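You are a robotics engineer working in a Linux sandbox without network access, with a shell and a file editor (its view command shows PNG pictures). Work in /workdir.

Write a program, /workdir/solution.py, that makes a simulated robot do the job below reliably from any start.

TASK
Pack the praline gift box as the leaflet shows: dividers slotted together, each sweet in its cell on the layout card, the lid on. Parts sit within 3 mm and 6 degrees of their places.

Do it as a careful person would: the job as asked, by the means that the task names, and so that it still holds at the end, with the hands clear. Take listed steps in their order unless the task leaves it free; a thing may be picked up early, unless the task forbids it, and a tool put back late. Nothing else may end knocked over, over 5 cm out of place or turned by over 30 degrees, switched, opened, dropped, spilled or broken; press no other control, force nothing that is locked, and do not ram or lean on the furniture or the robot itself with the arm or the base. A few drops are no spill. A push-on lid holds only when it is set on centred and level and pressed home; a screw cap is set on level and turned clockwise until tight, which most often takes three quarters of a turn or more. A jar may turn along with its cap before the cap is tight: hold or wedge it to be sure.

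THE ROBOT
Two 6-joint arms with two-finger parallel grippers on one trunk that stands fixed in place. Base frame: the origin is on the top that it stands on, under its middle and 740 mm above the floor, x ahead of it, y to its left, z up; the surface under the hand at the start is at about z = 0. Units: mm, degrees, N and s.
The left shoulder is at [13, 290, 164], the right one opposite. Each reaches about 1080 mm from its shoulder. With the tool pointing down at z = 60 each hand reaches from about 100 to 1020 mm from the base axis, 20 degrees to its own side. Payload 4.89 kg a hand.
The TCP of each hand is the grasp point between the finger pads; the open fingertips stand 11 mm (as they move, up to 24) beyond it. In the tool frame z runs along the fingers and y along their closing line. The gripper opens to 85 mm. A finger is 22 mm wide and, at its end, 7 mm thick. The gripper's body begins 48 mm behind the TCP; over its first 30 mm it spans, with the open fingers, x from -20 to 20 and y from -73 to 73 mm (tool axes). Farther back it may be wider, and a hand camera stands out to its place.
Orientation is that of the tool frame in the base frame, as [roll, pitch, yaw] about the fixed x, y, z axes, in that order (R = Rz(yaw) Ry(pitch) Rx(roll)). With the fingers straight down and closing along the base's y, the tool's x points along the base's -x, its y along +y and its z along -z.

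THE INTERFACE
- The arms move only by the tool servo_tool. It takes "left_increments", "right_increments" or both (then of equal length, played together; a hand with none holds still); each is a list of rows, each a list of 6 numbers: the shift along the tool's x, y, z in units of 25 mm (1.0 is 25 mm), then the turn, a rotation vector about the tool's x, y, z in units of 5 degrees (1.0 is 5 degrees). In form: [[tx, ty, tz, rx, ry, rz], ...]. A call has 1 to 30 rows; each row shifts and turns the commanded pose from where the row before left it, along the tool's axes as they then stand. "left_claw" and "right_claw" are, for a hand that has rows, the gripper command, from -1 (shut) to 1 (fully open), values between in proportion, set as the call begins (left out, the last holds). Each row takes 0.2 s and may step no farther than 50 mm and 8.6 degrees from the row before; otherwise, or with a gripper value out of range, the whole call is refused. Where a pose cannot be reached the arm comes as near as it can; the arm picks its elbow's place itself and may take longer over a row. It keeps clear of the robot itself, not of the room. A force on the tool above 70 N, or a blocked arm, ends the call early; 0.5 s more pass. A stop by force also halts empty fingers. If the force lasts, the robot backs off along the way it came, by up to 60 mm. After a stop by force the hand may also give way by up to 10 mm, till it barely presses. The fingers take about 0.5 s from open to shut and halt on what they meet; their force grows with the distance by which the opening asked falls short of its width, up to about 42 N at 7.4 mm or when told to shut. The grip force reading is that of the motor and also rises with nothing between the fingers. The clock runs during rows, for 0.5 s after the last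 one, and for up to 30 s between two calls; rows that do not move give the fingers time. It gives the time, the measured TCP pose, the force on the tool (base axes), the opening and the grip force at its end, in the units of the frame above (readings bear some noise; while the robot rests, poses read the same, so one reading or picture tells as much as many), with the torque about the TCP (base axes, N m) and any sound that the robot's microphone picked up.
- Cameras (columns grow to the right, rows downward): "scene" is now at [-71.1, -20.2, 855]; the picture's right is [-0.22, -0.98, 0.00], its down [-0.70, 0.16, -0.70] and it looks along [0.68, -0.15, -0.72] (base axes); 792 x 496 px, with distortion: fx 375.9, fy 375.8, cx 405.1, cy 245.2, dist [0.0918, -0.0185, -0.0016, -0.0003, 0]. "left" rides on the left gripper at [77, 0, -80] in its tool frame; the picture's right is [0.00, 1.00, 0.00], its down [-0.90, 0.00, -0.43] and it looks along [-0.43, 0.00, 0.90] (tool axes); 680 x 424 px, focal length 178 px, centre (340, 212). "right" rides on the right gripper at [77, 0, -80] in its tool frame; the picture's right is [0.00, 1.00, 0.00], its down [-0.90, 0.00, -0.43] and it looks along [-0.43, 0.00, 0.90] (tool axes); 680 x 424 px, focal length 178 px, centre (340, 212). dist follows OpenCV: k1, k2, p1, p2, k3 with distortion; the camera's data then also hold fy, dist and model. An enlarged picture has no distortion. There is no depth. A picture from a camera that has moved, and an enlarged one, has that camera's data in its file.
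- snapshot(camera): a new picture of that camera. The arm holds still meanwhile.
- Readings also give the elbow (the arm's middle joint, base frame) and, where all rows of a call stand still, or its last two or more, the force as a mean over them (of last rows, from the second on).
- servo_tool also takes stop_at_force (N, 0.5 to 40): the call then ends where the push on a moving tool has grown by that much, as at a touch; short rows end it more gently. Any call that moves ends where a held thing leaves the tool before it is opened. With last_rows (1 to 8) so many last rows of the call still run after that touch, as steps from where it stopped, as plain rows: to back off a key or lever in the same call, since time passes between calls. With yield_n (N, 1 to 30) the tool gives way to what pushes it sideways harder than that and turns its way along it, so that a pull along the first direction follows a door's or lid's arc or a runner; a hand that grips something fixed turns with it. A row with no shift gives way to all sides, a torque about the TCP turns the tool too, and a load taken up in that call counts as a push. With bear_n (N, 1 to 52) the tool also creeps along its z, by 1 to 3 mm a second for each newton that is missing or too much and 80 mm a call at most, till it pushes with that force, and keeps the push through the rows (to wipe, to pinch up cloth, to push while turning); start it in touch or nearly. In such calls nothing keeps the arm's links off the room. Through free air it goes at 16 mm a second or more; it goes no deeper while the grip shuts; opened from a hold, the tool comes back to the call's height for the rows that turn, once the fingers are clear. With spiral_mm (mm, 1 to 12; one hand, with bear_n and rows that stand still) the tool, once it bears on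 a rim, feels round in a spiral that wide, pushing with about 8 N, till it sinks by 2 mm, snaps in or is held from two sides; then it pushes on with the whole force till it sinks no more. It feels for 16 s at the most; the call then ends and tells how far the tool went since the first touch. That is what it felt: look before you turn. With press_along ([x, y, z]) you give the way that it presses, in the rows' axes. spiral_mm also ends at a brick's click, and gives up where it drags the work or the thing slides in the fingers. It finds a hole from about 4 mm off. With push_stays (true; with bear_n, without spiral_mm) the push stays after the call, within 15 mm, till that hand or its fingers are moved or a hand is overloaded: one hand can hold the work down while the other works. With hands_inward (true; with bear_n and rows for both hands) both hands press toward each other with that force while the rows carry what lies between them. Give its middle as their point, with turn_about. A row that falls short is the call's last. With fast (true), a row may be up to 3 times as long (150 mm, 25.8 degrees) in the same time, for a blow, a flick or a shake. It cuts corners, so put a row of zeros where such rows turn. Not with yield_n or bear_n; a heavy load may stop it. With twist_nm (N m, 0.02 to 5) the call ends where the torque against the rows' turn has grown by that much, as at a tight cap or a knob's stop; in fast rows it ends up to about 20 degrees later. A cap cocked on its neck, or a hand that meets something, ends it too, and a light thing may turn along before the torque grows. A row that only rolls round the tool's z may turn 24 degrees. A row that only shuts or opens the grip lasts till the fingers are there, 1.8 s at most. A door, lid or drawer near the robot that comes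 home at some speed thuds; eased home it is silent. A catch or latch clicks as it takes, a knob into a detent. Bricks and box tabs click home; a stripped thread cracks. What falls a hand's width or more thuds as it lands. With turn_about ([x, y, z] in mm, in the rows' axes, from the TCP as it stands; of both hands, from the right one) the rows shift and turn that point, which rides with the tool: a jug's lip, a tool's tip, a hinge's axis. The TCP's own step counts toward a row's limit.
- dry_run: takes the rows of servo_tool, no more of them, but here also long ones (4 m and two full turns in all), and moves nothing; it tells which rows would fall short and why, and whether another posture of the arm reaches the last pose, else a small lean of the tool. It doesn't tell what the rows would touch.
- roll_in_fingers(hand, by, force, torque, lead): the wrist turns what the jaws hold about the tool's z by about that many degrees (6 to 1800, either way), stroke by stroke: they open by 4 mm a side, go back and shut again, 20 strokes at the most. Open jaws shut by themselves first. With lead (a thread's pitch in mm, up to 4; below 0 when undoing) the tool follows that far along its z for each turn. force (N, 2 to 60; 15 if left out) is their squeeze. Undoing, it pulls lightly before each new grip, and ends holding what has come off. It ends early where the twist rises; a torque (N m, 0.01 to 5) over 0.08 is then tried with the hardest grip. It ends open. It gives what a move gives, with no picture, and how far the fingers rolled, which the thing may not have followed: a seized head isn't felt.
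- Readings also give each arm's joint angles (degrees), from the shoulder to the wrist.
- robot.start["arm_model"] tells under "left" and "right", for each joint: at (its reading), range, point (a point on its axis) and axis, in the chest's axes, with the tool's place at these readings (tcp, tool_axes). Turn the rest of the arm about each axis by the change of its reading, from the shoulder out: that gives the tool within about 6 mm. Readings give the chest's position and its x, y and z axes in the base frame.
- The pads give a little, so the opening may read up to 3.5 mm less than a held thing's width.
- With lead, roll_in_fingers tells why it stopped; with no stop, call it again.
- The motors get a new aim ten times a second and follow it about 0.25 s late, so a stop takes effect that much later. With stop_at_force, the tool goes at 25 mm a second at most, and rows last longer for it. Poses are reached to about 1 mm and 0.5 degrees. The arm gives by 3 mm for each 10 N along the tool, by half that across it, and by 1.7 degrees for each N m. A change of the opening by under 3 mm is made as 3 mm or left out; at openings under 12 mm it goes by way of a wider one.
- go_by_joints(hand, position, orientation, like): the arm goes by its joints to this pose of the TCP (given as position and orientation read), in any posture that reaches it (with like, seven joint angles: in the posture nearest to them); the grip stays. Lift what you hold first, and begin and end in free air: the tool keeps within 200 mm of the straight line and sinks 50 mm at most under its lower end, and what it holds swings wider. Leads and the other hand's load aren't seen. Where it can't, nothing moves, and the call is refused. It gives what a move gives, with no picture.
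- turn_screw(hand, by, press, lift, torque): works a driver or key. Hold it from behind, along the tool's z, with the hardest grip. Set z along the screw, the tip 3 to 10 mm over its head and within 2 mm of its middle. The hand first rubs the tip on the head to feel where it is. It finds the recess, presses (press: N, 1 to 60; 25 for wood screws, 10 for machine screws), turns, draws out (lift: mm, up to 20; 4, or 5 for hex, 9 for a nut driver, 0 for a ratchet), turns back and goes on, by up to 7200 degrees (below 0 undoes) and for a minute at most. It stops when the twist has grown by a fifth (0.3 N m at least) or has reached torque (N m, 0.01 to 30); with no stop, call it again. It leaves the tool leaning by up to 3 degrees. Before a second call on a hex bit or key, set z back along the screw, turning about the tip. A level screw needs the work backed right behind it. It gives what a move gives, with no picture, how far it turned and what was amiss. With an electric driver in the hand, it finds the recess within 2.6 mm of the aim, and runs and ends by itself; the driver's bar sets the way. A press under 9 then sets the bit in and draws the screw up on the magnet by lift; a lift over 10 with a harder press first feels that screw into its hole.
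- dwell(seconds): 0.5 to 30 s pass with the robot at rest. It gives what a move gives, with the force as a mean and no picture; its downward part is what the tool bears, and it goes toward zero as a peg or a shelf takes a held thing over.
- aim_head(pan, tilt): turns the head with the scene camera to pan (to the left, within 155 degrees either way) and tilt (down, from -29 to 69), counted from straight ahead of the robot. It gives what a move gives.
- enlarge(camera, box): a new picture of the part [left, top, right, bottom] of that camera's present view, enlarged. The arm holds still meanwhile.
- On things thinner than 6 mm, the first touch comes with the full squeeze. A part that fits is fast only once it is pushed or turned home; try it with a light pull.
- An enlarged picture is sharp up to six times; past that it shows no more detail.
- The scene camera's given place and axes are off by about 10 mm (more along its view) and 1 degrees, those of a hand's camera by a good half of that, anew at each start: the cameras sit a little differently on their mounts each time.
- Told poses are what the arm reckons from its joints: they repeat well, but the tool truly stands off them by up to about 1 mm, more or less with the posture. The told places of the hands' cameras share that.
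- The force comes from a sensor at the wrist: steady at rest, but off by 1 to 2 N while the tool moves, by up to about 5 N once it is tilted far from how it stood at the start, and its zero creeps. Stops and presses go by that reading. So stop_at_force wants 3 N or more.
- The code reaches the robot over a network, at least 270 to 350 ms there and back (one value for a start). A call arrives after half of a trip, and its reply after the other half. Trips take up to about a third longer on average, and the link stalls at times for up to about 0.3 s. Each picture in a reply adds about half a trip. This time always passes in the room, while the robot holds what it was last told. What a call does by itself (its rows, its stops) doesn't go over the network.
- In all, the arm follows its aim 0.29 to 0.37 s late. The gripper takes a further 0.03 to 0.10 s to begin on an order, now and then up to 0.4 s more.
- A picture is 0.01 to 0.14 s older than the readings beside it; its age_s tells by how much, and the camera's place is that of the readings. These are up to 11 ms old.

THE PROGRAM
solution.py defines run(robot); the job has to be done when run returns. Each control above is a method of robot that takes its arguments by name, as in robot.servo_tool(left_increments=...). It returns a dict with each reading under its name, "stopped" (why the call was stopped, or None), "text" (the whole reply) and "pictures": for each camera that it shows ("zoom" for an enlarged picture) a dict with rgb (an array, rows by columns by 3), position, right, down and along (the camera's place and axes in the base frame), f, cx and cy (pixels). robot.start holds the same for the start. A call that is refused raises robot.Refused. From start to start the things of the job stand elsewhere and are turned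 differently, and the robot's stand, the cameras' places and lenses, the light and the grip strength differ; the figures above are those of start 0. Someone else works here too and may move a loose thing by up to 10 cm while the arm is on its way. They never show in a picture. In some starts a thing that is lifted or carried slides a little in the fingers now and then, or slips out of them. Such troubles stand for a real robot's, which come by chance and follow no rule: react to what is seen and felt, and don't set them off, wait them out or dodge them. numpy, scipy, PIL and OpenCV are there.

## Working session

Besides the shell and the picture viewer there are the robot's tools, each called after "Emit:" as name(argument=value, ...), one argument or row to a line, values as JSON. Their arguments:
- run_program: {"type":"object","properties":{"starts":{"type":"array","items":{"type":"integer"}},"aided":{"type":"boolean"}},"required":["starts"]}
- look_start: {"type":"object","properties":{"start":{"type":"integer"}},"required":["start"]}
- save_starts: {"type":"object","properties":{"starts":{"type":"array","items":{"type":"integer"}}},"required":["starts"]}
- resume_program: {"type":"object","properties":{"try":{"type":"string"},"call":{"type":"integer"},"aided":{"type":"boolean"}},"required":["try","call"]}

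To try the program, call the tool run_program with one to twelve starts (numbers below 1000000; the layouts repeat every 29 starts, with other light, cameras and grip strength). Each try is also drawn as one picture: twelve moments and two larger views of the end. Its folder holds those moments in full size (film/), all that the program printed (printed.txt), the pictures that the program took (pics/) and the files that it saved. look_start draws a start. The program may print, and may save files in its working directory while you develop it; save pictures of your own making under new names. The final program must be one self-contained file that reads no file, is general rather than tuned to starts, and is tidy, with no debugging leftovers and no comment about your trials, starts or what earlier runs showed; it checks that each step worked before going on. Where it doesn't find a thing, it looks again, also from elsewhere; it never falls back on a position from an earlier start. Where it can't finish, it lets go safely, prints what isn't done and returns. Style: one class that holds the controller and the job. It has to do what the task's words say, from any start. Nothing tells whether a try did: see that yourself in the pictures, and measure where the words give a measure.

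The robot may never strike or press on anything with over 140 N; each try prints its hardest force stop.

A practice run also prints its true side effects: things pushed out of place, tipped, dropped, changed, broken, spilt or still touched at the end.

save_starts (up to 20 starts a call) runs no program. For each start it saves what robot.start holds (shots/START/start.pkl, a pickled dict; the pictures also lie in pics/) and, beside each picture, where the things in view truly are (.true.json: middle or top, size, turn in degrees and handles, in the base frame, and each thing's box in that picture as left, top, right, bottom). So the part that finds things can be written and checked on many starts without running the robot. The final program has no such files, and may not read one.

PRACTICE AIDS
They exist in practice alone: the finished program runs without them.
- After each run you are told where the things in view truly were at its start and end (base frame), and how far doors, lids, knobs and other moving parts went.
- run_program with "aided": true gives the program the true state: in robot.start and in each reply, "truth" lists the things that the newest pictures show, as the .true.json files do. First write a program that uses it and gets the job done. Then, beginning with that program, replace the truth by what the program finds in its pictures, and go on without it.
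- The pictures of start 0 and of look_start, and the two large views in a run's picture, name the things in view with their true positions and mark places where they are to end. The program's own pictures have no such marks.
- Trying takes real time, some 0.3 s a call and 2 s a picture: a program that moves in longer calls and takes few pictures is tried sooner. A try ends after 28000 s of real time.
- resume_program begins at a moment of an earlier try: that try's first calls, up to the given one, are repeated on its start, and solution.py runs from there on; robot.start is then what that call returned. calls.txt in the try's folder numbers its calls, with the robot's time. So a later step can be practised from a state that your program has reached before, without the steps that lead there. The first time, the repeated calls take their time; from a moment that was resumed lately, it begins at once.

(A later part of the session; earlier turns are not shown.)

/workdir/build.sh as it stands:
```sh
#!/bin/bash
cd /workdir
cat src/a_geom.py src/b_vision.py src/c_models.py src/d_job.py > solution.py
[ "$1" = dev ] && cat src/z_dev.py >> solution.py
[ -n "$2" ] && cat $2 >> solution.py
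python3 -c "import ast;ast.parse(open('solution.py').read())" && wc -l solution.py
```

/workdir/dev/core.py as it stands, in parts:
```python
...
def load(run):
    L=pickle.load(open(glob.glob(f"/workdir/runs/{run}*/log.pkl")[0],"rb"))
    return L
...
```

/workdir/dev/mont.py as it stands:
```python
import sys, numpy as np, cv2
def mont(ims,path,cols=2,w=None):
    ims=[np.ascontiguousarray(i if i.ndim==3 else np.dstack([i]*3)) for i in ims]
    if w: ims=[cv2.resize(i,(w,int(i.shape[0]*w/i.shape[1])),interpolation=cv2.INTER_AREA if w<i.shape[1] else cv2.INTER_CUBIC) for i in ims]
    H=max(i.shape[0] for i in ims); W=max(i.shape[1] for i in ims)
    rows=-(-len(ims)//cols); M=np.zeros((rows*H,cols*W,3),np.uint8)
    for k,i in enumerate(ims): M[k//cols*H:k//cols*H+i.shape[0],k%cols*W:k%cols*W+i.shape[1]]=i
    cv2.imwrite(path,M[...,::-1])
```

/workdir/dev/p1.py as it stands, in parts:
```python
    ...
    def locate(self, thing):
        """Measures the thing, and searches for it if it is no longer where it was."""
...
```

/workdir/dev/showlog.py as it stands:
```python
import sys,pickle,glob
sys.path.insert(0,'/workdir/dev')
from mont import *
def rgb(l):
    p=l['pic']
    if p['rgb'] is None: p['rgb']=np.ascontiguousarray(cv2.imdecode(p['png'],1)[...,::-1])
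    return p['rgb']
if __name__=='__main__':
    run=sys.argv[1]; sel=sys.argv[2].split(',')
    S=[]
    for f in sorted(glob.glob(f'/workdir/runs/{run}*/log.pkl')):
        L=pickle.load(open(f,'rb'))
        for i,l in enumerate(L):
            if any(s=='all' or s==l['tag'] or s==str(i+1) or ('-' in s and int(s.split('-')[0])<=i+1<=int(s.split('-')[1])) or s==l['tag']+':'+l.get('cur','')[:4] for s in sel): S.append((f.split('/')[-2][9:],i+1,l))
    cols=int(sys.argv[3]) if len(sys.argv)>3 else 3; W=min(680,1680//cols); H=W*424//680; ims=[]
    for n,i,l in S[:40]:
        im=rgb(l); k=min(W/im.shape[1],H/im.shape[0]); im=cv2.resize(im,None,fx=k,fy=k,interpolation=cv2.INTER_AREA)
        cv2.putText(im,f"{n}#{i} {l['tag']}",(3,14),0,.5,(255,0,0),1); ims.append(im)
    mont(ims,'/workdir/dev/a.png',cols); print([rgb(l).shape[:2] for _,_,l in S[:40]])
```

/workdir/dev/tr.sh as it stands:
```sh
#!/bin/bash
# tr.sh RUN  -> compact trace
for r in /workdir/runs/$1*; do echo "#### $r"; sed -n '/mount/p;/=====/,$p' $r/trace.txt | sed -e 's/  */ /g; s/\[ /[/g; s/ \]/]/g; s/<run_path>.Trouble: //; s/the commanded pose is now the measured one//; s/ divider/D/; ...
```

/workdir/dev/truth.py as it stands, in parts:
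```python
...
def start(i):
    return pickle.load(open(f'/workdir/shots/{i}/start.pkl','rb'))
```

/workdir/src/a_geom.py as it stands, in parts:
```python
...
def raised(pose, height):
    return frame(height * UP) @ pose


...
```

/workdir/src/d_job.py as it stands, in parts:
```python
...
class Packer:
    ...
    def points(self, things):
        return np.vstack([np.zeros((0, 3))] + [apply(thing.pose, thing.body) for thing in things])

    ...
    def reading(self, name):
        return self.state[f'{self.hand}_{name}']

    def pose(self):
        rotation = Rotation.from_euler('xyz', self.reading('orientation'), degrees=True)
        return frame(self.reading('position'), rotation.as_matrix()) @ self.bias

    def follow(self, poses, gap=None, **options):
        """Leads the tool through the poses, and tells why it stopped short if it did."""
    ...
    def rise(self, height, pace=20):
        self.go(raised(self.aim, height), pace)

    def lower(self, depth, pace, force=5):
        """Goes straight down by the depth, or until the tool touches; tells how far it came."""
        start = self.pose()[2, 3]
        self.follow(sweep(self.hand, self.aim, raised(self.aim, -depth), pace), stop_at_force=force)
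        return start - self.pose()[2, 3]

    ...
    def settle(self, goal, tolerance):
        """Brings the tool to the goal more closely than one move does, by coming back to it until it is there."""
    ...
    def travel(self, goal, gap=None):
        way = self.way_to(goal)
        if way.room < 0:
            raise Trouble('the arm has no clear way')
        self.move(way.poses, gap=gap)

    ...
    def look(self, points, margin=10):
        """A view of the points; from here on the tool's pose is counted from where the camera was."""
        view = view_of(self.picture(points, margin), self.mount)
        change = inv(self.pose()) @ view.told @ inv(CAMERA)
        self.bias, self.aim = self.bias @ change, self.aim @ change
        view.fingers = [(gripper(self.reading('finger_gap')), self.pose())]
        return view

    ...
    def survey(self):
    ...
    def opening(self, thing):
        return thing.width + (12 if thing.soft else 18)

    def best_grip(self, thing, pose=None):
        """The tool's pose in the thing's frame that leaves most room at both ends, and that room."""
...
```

```bash
cd /workdir; for s in 0 1 2 3 4; do echo "## $s"; dev/tr.sh 026_start$s 150 | sed -n '/===== dark/,$p' | grep -E "=====|gap|IN PLACE|LET GO|STOP" | sed 's/^\[[0-9]* #[0-9]*\] //' | head -${N:-62} | tr '\n' ';' | cut -c1-1900; echo; done; dev/tr.sh 026_start5 150 | tail -22 | head -14
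```

```text
## 0
===== dark;gap 31 -> 30.8 0.0;STOP stopped in row 3 (right hand): the held thing left the tool; ;gap 24.5 -> 24.6 0.1;gap 31 -> 31.6 0.1;gap 23.7 -> 23.8 0.1;gap 31 -> 31.6 0.1;gap 22.9 -> 22.6 1.4;gap 31 -> 30.8 0.1;gap 22.1 -> 22.6 1.8;gap 31 -> 31.6 0.1;gap 21.3 -> 22.2 3.2;LET GO the fingers missed the dark;gap 32.2 -> 32.4 0.2;LET GO the dark has moved;gap 49.4 -> 49.1 0.0;LET GO the dark has moved;gap 49.4 -> 49.1 0.0;LET GO the dark has moved;gap 49.4 -> 49.1 0.0;LET GO the dark has moved;gap 49.4 -> 49.1 0.0;

## 1
===== dark;gap 31 -> 30.8 0.0;STOP stopped in row 3 (right hand): the held thing left the tool; ;gap 24.5 -> 27.1 0.0;gap 31 -> 31.2 0.1;gap 23.7 -> 24.0 0.0;gap 31 -> 31.2 0.0;gap 22.9 -> 23.2 0.0;gap 31 -> 31.2 0.1;gap 22.1 -> 22.3 1.6;gap 31 -> 31.6 0.1;STOP stopped in row 3 (right hand): the held thing left the tool; ;gap 21.3 -> 21.6 0.1;LET GO the fingers missed the dark;gap 31.6 -> 31.6 0.1;LET GO could not m the dark;gap 95.2 -> 85.2 0.0;LET GO could not m the dark;gap 95.2 -> 85.2 0.1;LET GO the dark has moved;gap 49.1 -> 49.2 0.0;LET GO could not m the dark;gap 95.2 -> 85.2 0.1;

## 2
===== dark;gap 31 -> 30.7 0.0;gap 24.5 -> 25.7 5.5;gap 32 -> 32.5 0.0;IN PLACE dark True [-0.5 0.1 0. -0.];===== white;gap 27 -> 27.3 0.1;gap 20.5 -> 22.0 5.6;gap 28 -> 27.6 0.1;IN PLACE white True [0.2 0.5 0. 0.6];===== raspberry;LET GO the raspberry has moved;gap 49.7 -> 49.6 0.1;gap 31 -> 31.6 0.1;STOP stopped in row 3 (right hand): the held thing left the tool; ;gap 24.5 -> 25.1 0.1;gap 31 -> 31.3 0.0;STOP stopped in row 3 (right hand): the held thing left the tool; ;gap 23.7 -> 24.8 2.5;gap 31 -> 31.3 0.1;gap 22.9 -> 24.5 5.6;gap 32 -> 31.9 0.1;IN PLACE raspberry True [-0.9 -0.8 0. -0.];===== pistachio;gap 31 -> 30.7 0.0;gap 24.5 -> 26.0 5.7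;gap 32 -> 32.5 0.1;IN PLACE pistachio True [-1.5 0.3 0. -0.];===== foiled;LET GO the foiled has moved;gap 49.7 -> 49.6 0.0;LET GO the foiled has moved;gap 49.7 -> 49.6 0.0;gap 31 -> 31.3 0.0;gap 24.5 -> 26.0 3.6;gap 32 -> 31.6 0.0;IN PLACE foiled True [0. -0.2 0. -0.];===== blueberry;gap 29 -> 29.1 0.0;gap 22.5 -> 25.1 10.2;gap 30 -> 30.4 0.0;IN PLACE blueberry True [0.3 -0. 0. -3.9];===== marzipan bar;LET GO the marzipan bar has moved;gap 42.5 -> 42.5 0.0;gap 24 -> 24.5 0.0;gap 17.5 -> 19.2 6.1;gap 25 -> 24.8 0.1;IN PLACE marzipan bar False [0. -4.6 0. 0.1];LET GO the marzipan bar has moved;gap 41.9 -> 41.9 0.0;IN PLACE marzipan bar False [-0. -4.7 0. 0.1];LET GO the marzipan bar has moved;gap 41.9 -> 41.9 0.0;IN PLACE marzipan bar False [-0. -4.8 0. 0.1];LET GO the marzipan bar has moved;gap 41.9 -> 41.9 0.1;

## 3
===== dark;gap 31 -> 30.8 0.1;STOP stopped in row 3 (left hand): the held thing left the tool; ;gap 24.5 -> 24.4 0.0;gap 31 -> 31.6 0.2;gap 23.7 -> 24.1 1.2;gap 31 -> 30.8 0.0;gap 22.9 -> 23.5 1.5;gap 31 -> 31.1 0.2;STOP stopped in row 3 (left hand): the held thing left the tool; ;gap 22.1 -> 22.1 0.0;gap 31 -> 30.8 0.1;gap 21.3 -> 21.3 1.0;LET GO the fingers missed the dark;gap 31.3 -> 31.1 0.1;LET GO could not m the dark;gap 95.1 -> 85.1 0.0;LET GO could not m the dark;gap 95.1 -> 85.1 0.0;LET GO could not m the dark;gap 95.1 -> 85.1 0.0;LET GO could not m the dark;gap 95.1 -> 85.1 0.1;

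## 4
===== dark;gap 31 -> 30.8 0.1;gap 24.5 -> 25.2 7.5;gap 32 -> 31.6 0.1;IN PLACE dark True [0.4 -0.1 0. 0.];===== white;gap 27 -> 26.9 0.1;STOP stopped in row 3 (right hand): the held thing left the tool; ;gap 20.5 -> 20.4 0.2;gap 27 -> 27.2 0.1;gap 19.7 -> 19.3 0.0;gap 27 -> 27.2 0.0;gap 18.9 -> 19.3 0.1;gap 27 -> 27.2 0.1;gap 18.1 -> 18.8 1.4;gap 27 -> 26.9 0.1;STOP stopped in row 3 (right hand): the held thing left the tool; ;gap 17.3 -> 17.1 0.5;LET GO the fingers missed the white;gap 27.1 -> 27.2 0.0;LET GO could not m the white;gap 95.1 -> 85.1 0.0;gap 27 -> 27.2 0.2;gap 20.5 -> 19.9 0.1;gap 27 -> 27.2 0.1;gap 19.7 -> 19.9 0.0;gap 27 -> 27.2 0.0;gap 18.9 -> 19.3 0.1;gap 27 -> 27.2 0.1;gap 18.1 -> 17.9 0.0;gap 27 -> 27.2 0.0;gap 17.3 -> 17.6 1.1;LET GO the fingers missed the white;gap 27.6 -> 27.2 0.1;LET GO could not m the white;gap 95.1 -> 85.1 0.1;LET GO could not m the white;gap 95.1 -> 85.1 0.1;

[158 #68] face shortD [0. 1.5] err [0.4 0.2 0.4 -0.1]
[158 #68] grip shortD [-16. 0. 34.] lean 0 room 50
[160 #69] m shortD 1 True 0.96 moved [0. 0.1 0. 0.2] err [0.5 0.3 0.4 0.1] 
[163 #69] lower 16.4 -> 13.3 [0.1, 0.1, 0.5]
[163 #69] LET GO the fingers met something over the shortD
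[164 #69] gap 29.9 -> 30.0 0.1
[169 #71] recog shortD 0.63 err [0.5 0.3 0.4 179.5]
[169 #71] m shortD 2 True 0.79 moved [0.1 0. 0.3 0.4] err [0.4 0.3 0.7 179.9] slant 0.9
[169 #71] face shortD [0.07 1.55] err [0.4 0.3 0.7 -0.1]
[169 #71] grip shortD [-16. 0. 34.] lean 0 room 50
[171 #72] m shortD 1 True 0.98 moved [-0.1 0.2 0. 0.1] err [0.3 0.5 0.7 -0.] 
[173 #72] lower 16.0 -> 12.4 [0.2, 0.3, 0.2]
[173 #72] LET GO the fingers met something over the shortD
[174 #72] gap 29.9 -> 30.0 0.1
```

```bash
cd /workdir
cat > solution.py <<'E'
def run(robot):
    print(robot.start['text'][:900])
    for k in range(2):
        r = robot.servo_tool(left_increments=[[0,0,16.4/6/25,0,0,0]]*6, stop_at_force=5); print(r['text'][:900])
        r = robot.servo_tool(left_increments=[[0,0,-13/4/25,0,0,0]]*4); print(r['left_position'], r['left_force'])
    for k in range(9):
        r = robot.servo_tool(left_increments=[[0,0,2/25,0,0,0]]); print(r['left_position'], r['left_force'], r['left_torque'], r['stopped'])
E
python3 dev/showlog.py 026_start5 69 2; python3 dev/showlog.py 026_start0 70,71,73,74 2
```

```text
[(424, 680)]
[(424, 680), (424, 680), (424, 680), (424, 680)]
```

Emit:
resume_program(
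  try="026_start5",
  call=162,
  aided=true,
)

```text
start 5: the program ran to its end; ended at 372 s after 13 calls; force stops 0; side effects: none; picture: runs/027_start5/film.png
truly, at the start (base frame, mm): gift box middle [357.0, 86.0, 11.0], turned -84.0 degrees; long divider middle [372.0, 315.0, 15.0], turned -90.0 degrees; short divider middle [284.0, 315.0, 15.0], turned -90.0 degrees; long divider middle [416.0, 315.0, 15.0], turned -90.0 degrees; short divider middle [328.0, 315.0, 15.0], turned -90.0 degrees; dark praline middle [418.0, -130.0, 16.0], turned -99.0 degrees; white praline middle [354.0, -82.0, 15.0], turned -76.0 degrees; raspberry praline middle [417.0, -191.0, 16.0], turned -94.0 degrees; pistachio praline middle [325.0, -188.0, 15.0], turned -87.0 degrees; foiled praline middle [419.0, -81.0, 16.0], turned -98.0 degrees; blueberry praline middle [322.0, -128.0, 15.0], turned -92.0 degrees; marzipan bar middle [277.0, -149.0, 15.0], turned -90.0 degrees; ribboned lid middle [282.0, 506.0, 26.0], turned -76.0 degrees; praline leaflet middle [615.0, 17.0, 133.0], turned -90.0 degrees; layout card middle [605.0, 427.0, 89.0], turned -106.0 degrees
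truly, at the end (base frame, mm): gift box middle [357.0, 86.0, 11.0], turned -84.0 degrees; long divider middle [334.0, 83.0, 16.0], turned -84.0 degrees; short divider middle [284.0, 315.0, 15.0], turned -90.0 degrees; long divider middle [375.0, 87.0, 16.0], turned -84.0 degrees; short divider middle [369.0, 108.0, 16.0], turned 6.0 degrees; dark praline middle [418.0, -130.0, 16.0], turned -99.0 degrees; white praline middle [354.0, -82.0, 15.0], turned -76.0 degrees; raspberry praline middle [417.0, -191.0, 16.0], turned -94.0 degrees; pistachio praline middle [325.0, -188.0, 15.0], turned -87.0 degrees; foiled praline middle [419.0, -81.0, 16.0], turned -98.0 degrees; blueberry praline middle [322.0, -128.0, 15.0], turned -92.0 degrees; marzipan bar middle [277.0, -149.0, 15.0], turned -90.0 degrees; ribboned lid middle [282.0, 506.0, 26.0], turned -76.0 degrees; layout card middle [605.0, 427.0, 89.0], turned -106.0 degrees
rce: [-0.1, -0.6, 0.5]
right_torque: [0.08, -0.02, 0.01]
right_finger_gap: 85.1
right_grip_force: 0.0
right_joint angles: [-41.4, -16.2, 0.0, 92.3, 76.3, 90.1, -41.4]
right_elbow: [-24.0, -336.1, 572.0]
left joints allow a turn about the tool's z of: [250.0, -90.0]
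chest position: [0.1, 0.0, 164.0]
chest axes: [[1.0, 0.0, 0.0], [0.0, 1.0, 0.0], [0.0, 0.0, 1.0]]
clock: 354.9
left_position: [284.3, 331.5, 41.5]
left_orientation: [-179.1, 0.0, -90.0]
left_force: [0.2, 0.4, 0.4]
left_torque: [-0.07, 0.02, 0.04]
left_finger_gap: 19.9
left_grip_force: 0.0
left_joint angles: [-12.4, -28.0, 0.0, 159.0, 131.9, 89.8, 77.6]
left_elbow: [-133.0, 369.9, 539.2]
right_position: [420.6, -559.9, 424.7]
right_orientation: [-179.8, 0.1, 180.0]
right_force: [0.1, -0.4, 0.5]
right_torque: [0.07, 0.01, 0.02]
right_finger_gap: 85.1
right_grip_force: 0.0
right_joint angles: [-41.4, -16.2, 0.0, 92.3, 76.3, 90.1, -41.4]
right_elbow: [-24.0, -336.1, 572.0]
left joints allow a turn about the tool's z of: [250.0, -90.0]
chest position: [0.1, 0.0, 164.0]
chest axes: [[1.0, 0.0, 0.0], [0.0, 1.0, 0.0], [0.0, 0.0, 1.0]]
[284.1, 331.4, 54.0] [-0.2, -0.1, -0.9]
clock: 359.0
left_position: [284.2, 331.5, 41.4]
left_orientation: [-179.1, 0.0, -90.0]
left_force: [-0.1, 0.3, 0.2]
left_torque: [-0.04, -0.03, 0.03]
left_finger_gap: 19.9
left_grip_force: 0.0
left_joint angles: [-12.4, -28.0, 0.0, 159.0, 131.9, 89.8, 77.6]
left_elbow: [-133.0, 369.8, 538.8]
right_position: [420.6, -559.9, 424.7]
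right_orientation: [-179.8, 0.1, 180.0]
right_force: [0.1, -0.8, 0.6]
right_torque: [0.12, 0.02, 0.01]
right_finger_gap: 85.1
right_grip_force: 0.0
right_joint angles: [-41.4, -16.2, 0.0, 92.3, 76.3, 90.1, -41.4]
right_elbow: [-24.0, -336.1, 572.0]
left joints allow a turn about the tool's z of: [250.0, -90.0]
chest position: [0.1, 0.0, 164.0]
chest axes: [[1.0, 0.0, 0.0], [0.0, 1.0, 0.0], [0.0, 0.0, 1.0]]
[284.0, 331.1, 53.7] [-0.2, 0.4, -0.5]
[284.0, 331.4, 51.7] [0.1, 0.6, -0.2] [-0.09, 0.01, 0.02] None
[284.2, 331.1, 49.6] [0.2, 0.5, -0.4] [-0.06, 0.02, 0.01] None
[283.9, 331.2, 47.9] [-0.3, 0.5, -0.2] [-0.07, -0.03, 0.01] None
[284.1, 331.2, 45.7] [-0.3, 0.1, -0.2] [-0.02, -0.06, 0.02] None
[283.9, 331.2, 43.6] [-0.2, 0.2, 0.0] [-0.05, -0.05, 0.03] None
[284.0, 331.1, 41.7] [-0.1, 0.2, 0.1] [-0.04, -0.04, 0.02] None
[283.8, 331.3, 40.6] [0.1, 0.0, 0.0] [-0.01, 0.01, 0.03] None
[283.8, 331.3, 40.6] [0.1, 0.1, -0.2] [-0.02, 0.01, 0.02] None
[283.8, 331.3, 40.6] [0.0, 0.1, -0.1] [-0.02, -0.02, 0.02] None
```

View /workdir/dev/a.png

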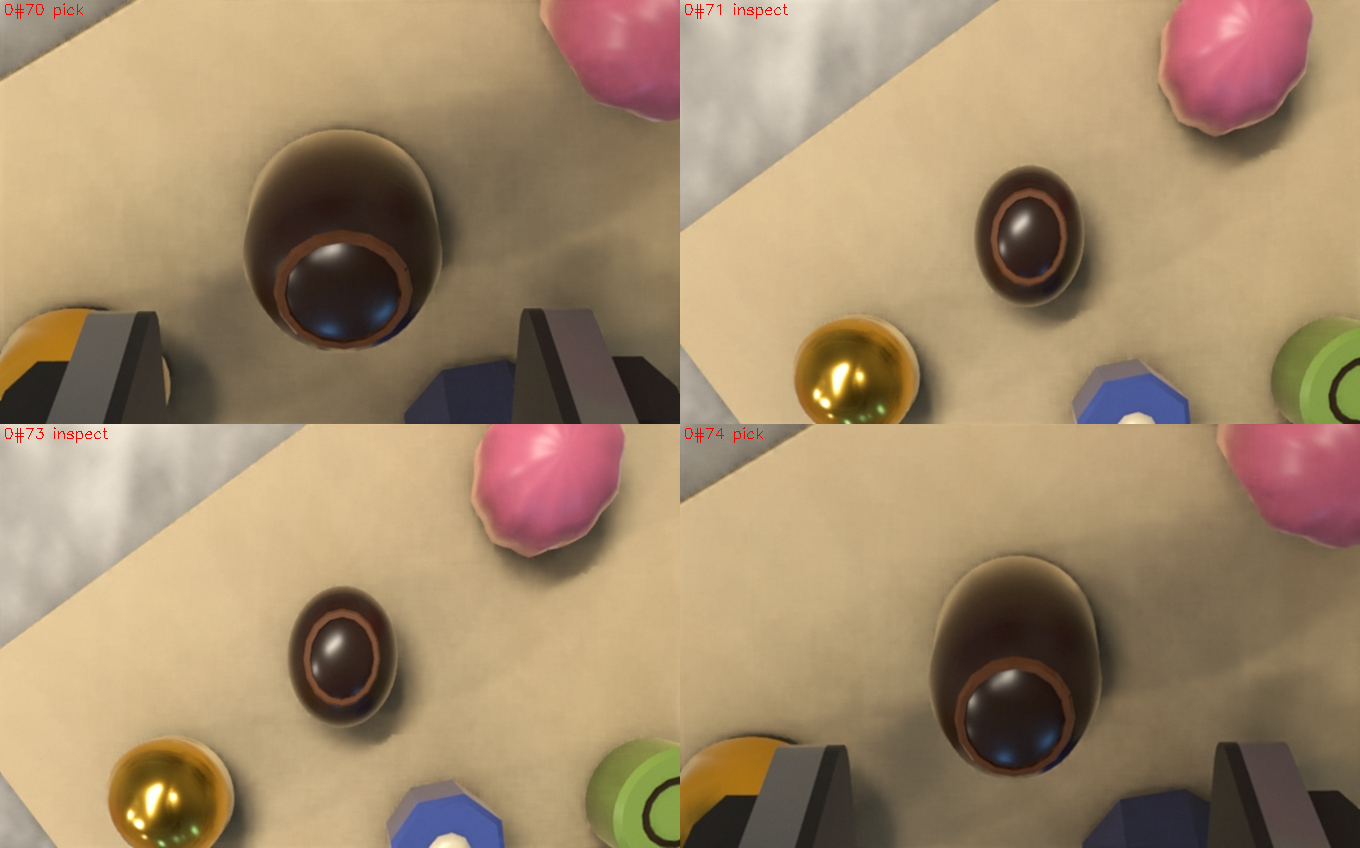

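```bash
cd /workdir && python3 -c "
import pickle
s=pickle.load(open('shots/5/start.pkl','rb'))
m=s['arm_model']['left']
for j in (m['joints'] if isinstance(m,dict) and 'joints' in m else m): print(j if not isinstance(j,dict) else (j['at'],j['range']))
"; grep -m2 -o "stopped[^\"]\{0,200\}\|fell short.\{0,200\}" runs/027_start5/printed.txt | head -3
cat > dev/g1.py <<'E'


class Dev(Dev):
    def run(s):
        s.survey()
        steps = [3.3, 6.5, 14]
        k0 = int(abs(s.box.pose[0, 3] + s.box.pose[1, 3]))
        for k, th in enumerate([*s.pralines, s.bar]):
            s.cur = th.name; s.step = steps[(k + k0) % 3]
            try:
                views = s.locate(th)
                grip, room = s.best_grip(th)
                s.travel(raised(th.pose @ grip, 30), s.opening(th)); s.look(s.points([th]))
                s.settle(raised(th.pose @ grip, 16), (1, 0.4, 1, 9, 9, 0.5))
                s.lower(s.pose()[2, 3] - (th.pose @ grip)[2, 3], 3)
                out = []; peak = 0
                for gap in th.width + np.arange(0.5, -5, -0.5):
                    s.follow([s.aim] * 2, gap + s.step)
                    st = s.follow([s.aim] * 3, gap)
                    f = s.reading('grip_force'); out.append(f"{gap - th.width:.1f}:{s.reading('finger_gap') - th.width:.1f}/{f}" + ('!' if st else ''))
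                    if f < peak - 1.2: break
                    peak = max(peak, f)
                print('G', th.name[:5], s.step, ' '.join(out))
                s.grip(s.opening(th)); s.rise(30, 10)
            except Trouble as t:
                print('T', th.name, t)
E
./build.sh dev dev/g1.py
```

```text
at
range
point
axis
slides
tcp
tool_axes
1314 solution.py
```

Emit:
run_program(
  starts=[0,1,3,4],
  aided=true,
)

```text
start 0: the program ran to its end; ended at 441 s after 227 calls; force stops 0; side effects: pb blueberry broken; picture: runs/028_start0/film.png
truly, at the start (base frame, mm): gift box middle [755.0, -205.0, 11.0], turned 90.0 degrees; long divider middle [728.0, -415.0, 15.0], turned 90.0 degrees; short divider middle [816.0, -415.0, 15.0], turned 90.0 degrees; long divider middle [684.0, -415.0, 15.0], turned 90.0 degrees; short divider middle [772.0, -415.0, 15.0], turned 90.0 degrees; dark praline middle [691.0, 30.0, 16.0], turned 83.0 degrees; white praline middle [753.0, -21.0, 15.0], turned 103.0 degrees; raspberry praline middle [682.0, 82.0, 16.0], turned 94.0 degrees; pistachio praline middle [754.0, 78.0, 15.0], turned 86.0 degrees; foiled praline middle [697.0, -20.0, 16.0], turned 94.0 degrees; blueberry praline middle [737.0, 30.0, 15.0], turned 93.0 degrees; marzipan bar middle [806.0, 41.0, 15.0], turned 91.0 degrees; ribboned lid middle [762.0, -580.0, 26.0], turned 97.0 degrees; layout card middle [556.0, -572.0, 89.0], turned 67.0 degrees; praline leaflet middle [513.0, -65.0, 133.0], turned 89.0 degrees
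truly, at the end (base frame, mm): gift box middle [755.0, -205.0, 11.0], turned 90.0 degrees; long divider middle [728.0, -415.0, 15.0], turned 90.0 degrees; short divider middle [816.0, -415.0, 15.0], turned 90.0 degrees; long divider middle [684.0, -415.0, 15.0], turned 90.0 degrees; short divider middle [772.0, -415.0, 15.0], turned 90.0 degrees; dark praline middle [691.0, 30.0, 16.0], turned 83.0 degrees; white praline middle [753.0, -20.0, 15.0], turned 100.0 degrees; raspberry praline middle [682.0, 82.0, 16.0], turned 94.0 degrees; pistachio praline middle [754.0, 78.0, 15.0], turned 86.0 degrees; foiled praline middle [697.0, -20.0, 16.0], turned 94.0 degrees; blueberry praline middle [737.0, 31.0, 15.0], turned 94.0 degrees; marzipan bar middle [806.0, 41.0, 15.0], turned 91.0 degrees; ribboned lid middle [762.0, -580.0, 26.0], turned 97.0 degrees; praline leaflet middle [513.0, -65.0, 133.0], turned 89.0 degrees
G dark  3.3 0.5:0.3/0.1 0.0:0.3/0.2 -0.5:-0.5/0.7 -1.0:-0.1/0.8 -1.5:-0.5/1.8 -2.0:-0.9/3.5 -2.5:-2.0/0.5!
G white 6.5 0.5:0.0/0.0 0.0:0.0/0.0 -0.5:0.0/0.0 -1.0:-0.8/1.6 -1.5:-0.8/2.5 -2.0:-0.8/3.5 -2.5:-2.7/0.0!
G raspb 14 0.5:0.3/0.0 0.0:0.3/0.1 -0.5:-0.5/0.7 -1.0:-0.1/0.2 -1.5:-0.9/1.9 -2.0:-0.9/2.8 -2.5:-0.9/3.3 -3.0:-1.3/5.9 -3.5:-1.6/7.0 -4.0:-1.6/8.2 -4.5:-2.0/10.6
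G pista 3.3 0.5:0.3/0.0 0.0:0.3/0.2 -0.5:-0.1/1.1 -1.0:-0.5/1.9 -1.5:-0.5/3.9 -2.0:-0.5/3.6 -2.5:-0.9/7.2 -3.0:-0.9/5.2
G foile 6.5 0.5:0.7/0.0 0.0:0.7/0.1 -0.5:-0.1/0.6 -1.0:-0.5/1.7 -1.5:-0.9/2.8 -2.0:-0.9/3.9 -2.5:-0.9/2.2!
G blueb 14 0.5:1.5/2.4 0.0:1.1/3.3 -0.5:-0.4/0.0!
G marzi 3.3 0.5:0.3/0.1 0.0:0.3/0.0 -0.5:-0.5/0.8 -1.0:-0.5/2.3 -1.5:-0.9/3.5 -2.0:-0.9/3.9 -2.5:-1.3/8.3 -3.0:-1.3/8.1 -3.5:-1.3/8.6 -4.0:-1.3/11.6 -4.5:-1.3/15.8
calls 227 pics 54 cpu 76 wall 399

start 1: the program ran to its end; ended at 467 s after 242 calls; force stops 0; side effects: pb raspberry broken; pb pistachio broken; pb foiled broken; picture: runs/028_start1/film.png
truly, at the start (base frame, mm): gift box middle [761.0, -202.0, 11.0], turned 85.0 degrees; long divider middle [728.0, -415.0, 15.0], turned 90.0 degrees; short divider middle [816.0, -415.0, 15.0], turned 90.0 degrees; long divider middle [684.0, -415.0, 15.0], turned 90.0 degrees; short divider middle [772.0, -415.0, 15.0], turned 90.0 degrees; dark praline middle [686.0, 36.0, 16.0], turned 90.0 degrees; white praline middle [748.0, -18.0, 15.0], turned 90.0 degrees; raspberry praline middle [682.0, 98.0, 16.0], turned 89.0 degrees; pistachio praline middle [733.0, 92.0, 15.0], turned 105.0 degrees; foiled praline middle [681.0, -33.0, 16.0], turned 72.0 degrees; blueberry praline middle [735.0, 37.0, 15.0], turned 93.0 degrees; marzipan bar middle [796.0, 15.0, 15.0], turned 98.0 degrees; ribboned lid middle [790.0, -634.0, 26.0], turned 85.0 degrees; layout card middle [482.0, -425.0, 89.0], turned 70.0 degrees; praline leaflet middle [530.0, -67.0, 133.0], turned 91.0 degrees
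truly, at the end (base frame, mm): gift box middle [761.0, -202.0, 11.0], turned 85.0 degrees; long divider middle [728.0, -415.0, 15.0], turned 90.0 degrees; short divider middle [816.0, -415.0, 15.0], turned 90.0 degrees; long divider middle [684.0, -415.0, 15.0], turned 90.0 degrees; short divider middle [772.0, -415.0, 15.0], turned 90.0 degrees; dark praline middle [686.0, 36.0, 16.0], turned 89.0 degrees; white praline middle [748.0, -18.0, 15.0], turned 91.0 degrees; raspberry praline middle [682.0, 98.0, 16.0], turned 88.0 degrees; pistachio praline middle [733.0, 93.0, 15.0], turned 105.0 degrees; foiled praline middle [682.0, -33.0, 16.0], turned 72.0 degrees; blueberry praline middle [736.0, 36.0, 15.0], turned 94.0 degrees; marzipan bar middle [796.0, 15.0, 15.0], turned 98.0 degrees; ribboned lid middle [790.0, -634.0, 26.0], turned 85.0 degrees; praline leaflet middle [530.0, -67.0, 133.0], turned 91.0 degrees
G dark  6.5 0.5:0.1/0.1 0.0:0.1/0.2 -0.5:-0.6/1.4 -1.0:-0.2/0.5 -1.5:-1.8/0.0!
G white 14 0.5:0.2/0.1 0.0:0.2/0.1 -0.5:-0.2/0.9 -1.0:-0.7/2.2 -1.5:-0.9/2.5 -2.0:-0.9/2.4 -2.5:-1.4/5.7 -3.0:-1.4/7.1 -3.5:-1.4/6.4 -4.0:-1.9/8.7 -4.5:-1.9/10.2
G raspb 3.3 0.5:0.6/0.0 0.0:-0.2/0.1 -0.5:-0.2/0.1 -1.0:-0.6/1.6 -1.5:-1.1/2.6 -2.0:-1.1/2.2 -2.5:-2.2/0.0!
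G pista 6.5 0.5:0.6/0.0 0.0:-0.2/0.9 -0.5:-0.2/0.4 -1.0:-0.6/1.7 -1.5:-0.6/2.3 -2.0:-0.6/2.9 -2.5:-2.6/0.1!
G foile 14 0.5:0.6/0.1 0.0:0.6/0.0 -0.5:-0.2/1.1 -1.0:-0.6/1.3 -1.5:-1.1/2.1 -2.0:-1.1/2.5 -2.5:-2.6/0.1!
G blueb 3.3 0.5:0.9/1.7 0.0:0.9/2.7 -0.5:0.6/4.9 -1.0:0.6/4.2 -1.5:0.2/7.4 -2.0:0.2/7.4 -2.5:-0.2/9.3 -3.0:-0.2/9.5 -3.5:-1.0/10.1 -4.0:-1.8/8.2
G marzi 6.5 0.5:0.8/0.1 0.0:-0.1/0.5 -0.5:-0.1/0.0 -1.0:-0.4/2.6 -1.5:-0.4/2.8 -2.0:-1.2/3.1 -2.5:-1.2/2.4 -3.0:-1.6/5.8 -3.5:-1.6/6.5 -4.0:-1.6/9.1 -4.5:-2.0/11.8
calls 242 pics 55 cpu 78 wall 422

start 3: the program ran to its end; ended at 532 s after 270 calls; force stops 0; side effects: pb dark broken; pb white broken; pb raspberry broken; pb blueberry broken; pb bar broken; picture: runs/028_start3/film.png
truly, at the start (base frame, mm): gift box middle [363.0, 52.0, 11.0], turned -88.0 degrees; long divider middle [372.0, 265.0, 15.0], turned -90.0 degrees; short divider middle [284.0, 265.0, 15.0], turned -90.0 degrees; long divider middle [416.0, 265.0, 15.0], turned -90.0 degrees; short divider middle [328.0, 265.0, 15.0], turned -90.0 degrees; dark praline middle [415.0, -176.0, 16.0], turned -90.0 degrees; white praline middle [363.0, -139.0, 15.0], turned -88.0 degrees; raspberry praline middle [413.0, -230.0, 16.0], turned -99.0 degrees; pistachio praline middle [360.0, -242.0, 15.0], turned -65.0 degrees; foiled praline middle [410.0, -110.0, 16.0], turned -89.0 degrees; blueberry praline middle [365.0, -186.0, 15.0], turned -100.0 degrees; marzipan bar middle [300.0, -167.0, 15.0], turned -93.0 degrees; ribboned lid middle [299.0, 455.0, 26.0], turned -115.0 degrees; praline leaflet middle [605.0, -25.0, 133.0], turned -95.0 degrees; layout card middle [520.0, 438.0, 89.0], turned -98.0 degrees
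truly, at the end (base frame, mm): gift box middle [363.0, 52.0, 11.0], turned -88.0 degrees; long divider middle [372.0, 265.0, 15.0], turned -90.0 degrees; short divider middle [284.0, 265.0, 15.0], turned -90.0 degrees; long divider middle [416.0, 265.0, 15.0], turned -90.0 degrees; short divider middle [328.0, 265.0, 15.0], turned -90.0 degrees; dark praline middle [416.0, -177.0, 16.0], turned -89.0 degrees; white praline middle [363.0, -140.0, 15.0], turned -88.0 degrees; raspberry praline middle [413.0, -230.0, 16.0], turned -99.0 degrees; pistachio praline middle [360.0, -242.0, 15.0], turned -65.0 degrees; foiled praline middle [410.0, -111.0, 16.0], turned -89.0 degrees; blueberry praline middle [365.0, -186.0, 15.0], turned -99.0 degrees; marzipan bar middle [300.0, -167.0, 15.0], turned -93.0 degrees; ribboned lid middle [299.0, 455.0, 26.0], turned -115.0 degrees; praline leaflet middle [605.0, -25.0, 133.0], turned -95.0 degrees
G dark  6.5 0.5:0.2/0.2 0.0:0.2/0.0 -0.5:-0.1/0.7 -1.0:-0.1/0.7 -1.5:-0.7/1.3 -2.0:-2.1/0.0!
G white 14 0.5:1.1/0.0 0.0:-0.3/0.1 -0.5:-0.3/0.1 -1.0:-0.6/1.6 -1.5:-0.6/2.4 -2.0:-1.7/0.0!
G raspb 3.3 0.5:0.2/0.1 0.0:0.2/0.1 -0.5:-0.7/0.5 -1.0:-0.1/0.1 -1.5:-0.7/2.1 -2.0:-1.8/0.0!
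G pista 6.5 0.5:0.2/0.0 0.0:0.2/0.0 -0.5:-0.7/1.5 -1.0:-0.1/0.3
G foile 14 0.5:0.7/0.1 0.0:-0.1/0.5 -0.5:-0.1/0.6 -1.0:-0.7/1.9 -1.5:-1.0/2.0 -2.0:-1.0/3.3 -2.5:-1.5/6.6 -3.0:-1.8/7.0 -3.5:-1.8/8.3 -4.0:-1.8/8.4 -4.5:-2.1/10.4
G blueb 3.3 0.5:1.0/2.8 0.0:1.0/3.8 -0.5:-0.1/0.0!
G marzi 6.5 0.5:0.4/0.1 0.0:0.4/0.0 -0.5:-0.4/1.4 -1.0:-0.4/2.5 -1.5:-0.4/3.2 -2.0:-2.1/0.1!
calls 270 pics 97 cpu 123 wall 503

start 4: the program ran to its end; ended at 425 s after 227 calls; force stops 0; side effects: pb raspberry broken; pb blueberry broken; picture: runs/028_start4/film.png
truly, at the start (base frame, mm): gift box middle [748.0, -204.0, 11.0], turned 100.0 degrees; long divider middle [728.0, -415.0, 15.0], turned 90.0 degrees; short divider middle [816.0, -415.0, 15.0], turned 90.0 degrees; long divider middle [684.0, -415.0, 15.0], turned 90.0 degrees; short divider middle [772.0, -415.0, 15.0], turned 90.0 degrees; dark praline middle [692.0, 21.0, 16.0], turned 74.0 degrees; white praline middle [728.0, -25.0, 15.0], turned 96.0 degrees; raspberry praline middle [685.0, 87.0, 16.0], turned 90.0 degrees; pistachio praline middle [733.0, 89.0, 15.0], turned 100.0 degrees; foiled praline middle [682.0, -24.0, 16.0], turned 91.0 degrees; blueberry praline middle [741.0, 40.0, 15.0], turned 89.0 degrees; marzipan bar middle [816.0, 18.0, 15.0], turned 83.0 degrees; ribboned lid middle [758.0, -618.0, 26.0], turned 71.0 degrees; praline leaflet middle [514.0, -52.0, 133.0], turned 89.0 degrees; layout card middle [471.0, -503.0, 89.0], turned 80.0 degrees
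truly, at the end (base frame, mm): gift box middle [748.0, -204.0, 11.0], turned 100.0 degrees; long divider middle [728.0, -415.0, 15.0], turned 90.0 degrees; short divider middle [816.0, -415.0, 15.0], turned 90.0 degrees; long divider middle [684.0, -415.0, 15.0], turned 90.0 degrees; short divider middle [772.0, -415.0, 15.0], turned 90.0 degrees; dark praline middle [683.0, 50.0, 16.0], turned 74.0 degrees; white praline middle [728.0, -25.0, 15.0], turned 96.0 degrees; raspberry praline middle [685.0, 87.0, 16.0], turned 89.0 degrees; pistachio praline middle [733.0, 89.0, 15.0], turned 100.0 degrees; foiled praline middle [682.0, -24.0, 16.0], turned 91.0 degrees; blueberry praline middle [741.0, 40.0, 15.0], turned 90.0 degrees; marzipan bar middle [816.0, 17.0, 15.0], turned 83.0 degrees; ribboned lid middle [758.0, -618.0, 26.0], turned 71.0 degrees; praline leaflet middle [514.0, -52.0, 133.0], turned 89.0 degrees
G dark  14 0.5:0.2/0.0 0.0:0.2/0.0 -0.5:-0.7/0.7 -1.0:-0.1/1.1 -1.5:-1.0/2.0 -2.0:-1.0/2.1 -2.5:-1.5/3.6 -3.0:-1.8/6.4 -3.5:-1.8/7.5 -4.0:-1.8/8.3 -4.5:-1.8/8.2
G white 3.3 0.5:0.5/0.0 0.0:-0.3/1.0 -0.5:-0.3/0.1 -1.0:-0.6/1.9 -1.5:-0.6/3.7 -2.0:-0.6/3.7 -2.5:-1.4/7.6 -3.0:-0.9/6.1
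G raspb 6.5 0.5:0.7/0.1 0.0:0.7/0.0 -0.5:-0.1/0.9 -1.0:-0.7/2.0 -1.5:-1.5/0.1!
G pista 14 0.5:0.7/0.0 0.0:-0.1/0.9 -0.5:-0.1/0.1 -1.0:-0.7/1.8 -1.5:-0.7/3.0 -2.0:-0.7/3.6 -2.5:-2.6/0.6!
G foile 3.3 0.5:0.7/0.0 0.0:0.7/0.2 -0.5:-0.1/1.0 -1.0:-0.7/1.6 -1.5:-1.0/3.3 -2.0:-1.0/4.1 -2.5:-1.0/3.8 -3.0:-1.5/6.9 -3.5:-1.8/8.9 -4.0:-1.8/9.8 -4.5:-1.8/9.5
G blueb 6.5 0.5:1.3/1.7 0.0:1.0/2.8 -0.5:1.3/0.1!
G marzi 14 0.5:0.4/0.0 0.0:-0.1/1.1 -0.5:-0.1/0.2 -1.0:-0.4/2.6 -1.5:-0.4/3.4 -2.0:-2.4/0.0!
calls 227 pics 58 cpu 78 wall 390
```

```bash
cd /workdir
python3 -c "
import pickle
s=pickle.load(open('shots/5/start.pkl','rb'))
m=s['arm_model']['left']; print(m['range'], m['slides'])
"; python3 - <<'E'
import sys; sys.path.insert(0,'dev')
from showlog import *
ims=[]
for s in (0,1,4):
    L=pickle.load(open(f'runs/028_start{s}/log.pkl','rb'))
    I=[l for l in L if l['tag']=='inspect']
    for l in I[-4:]: ims.append(cv2.resize(rgb(l),(420,262)))
mont(ims,'dev/a.png',4)
E
```

```text
[[-170.0, 170.0], [-95.0, 112.0], [0.0, 0.0], [2.0, 164.0], [-66.0, 273.0], [-170.0, 170.0], [-175.0, 175.0]] [False, False, False, False, False, False, False]
```

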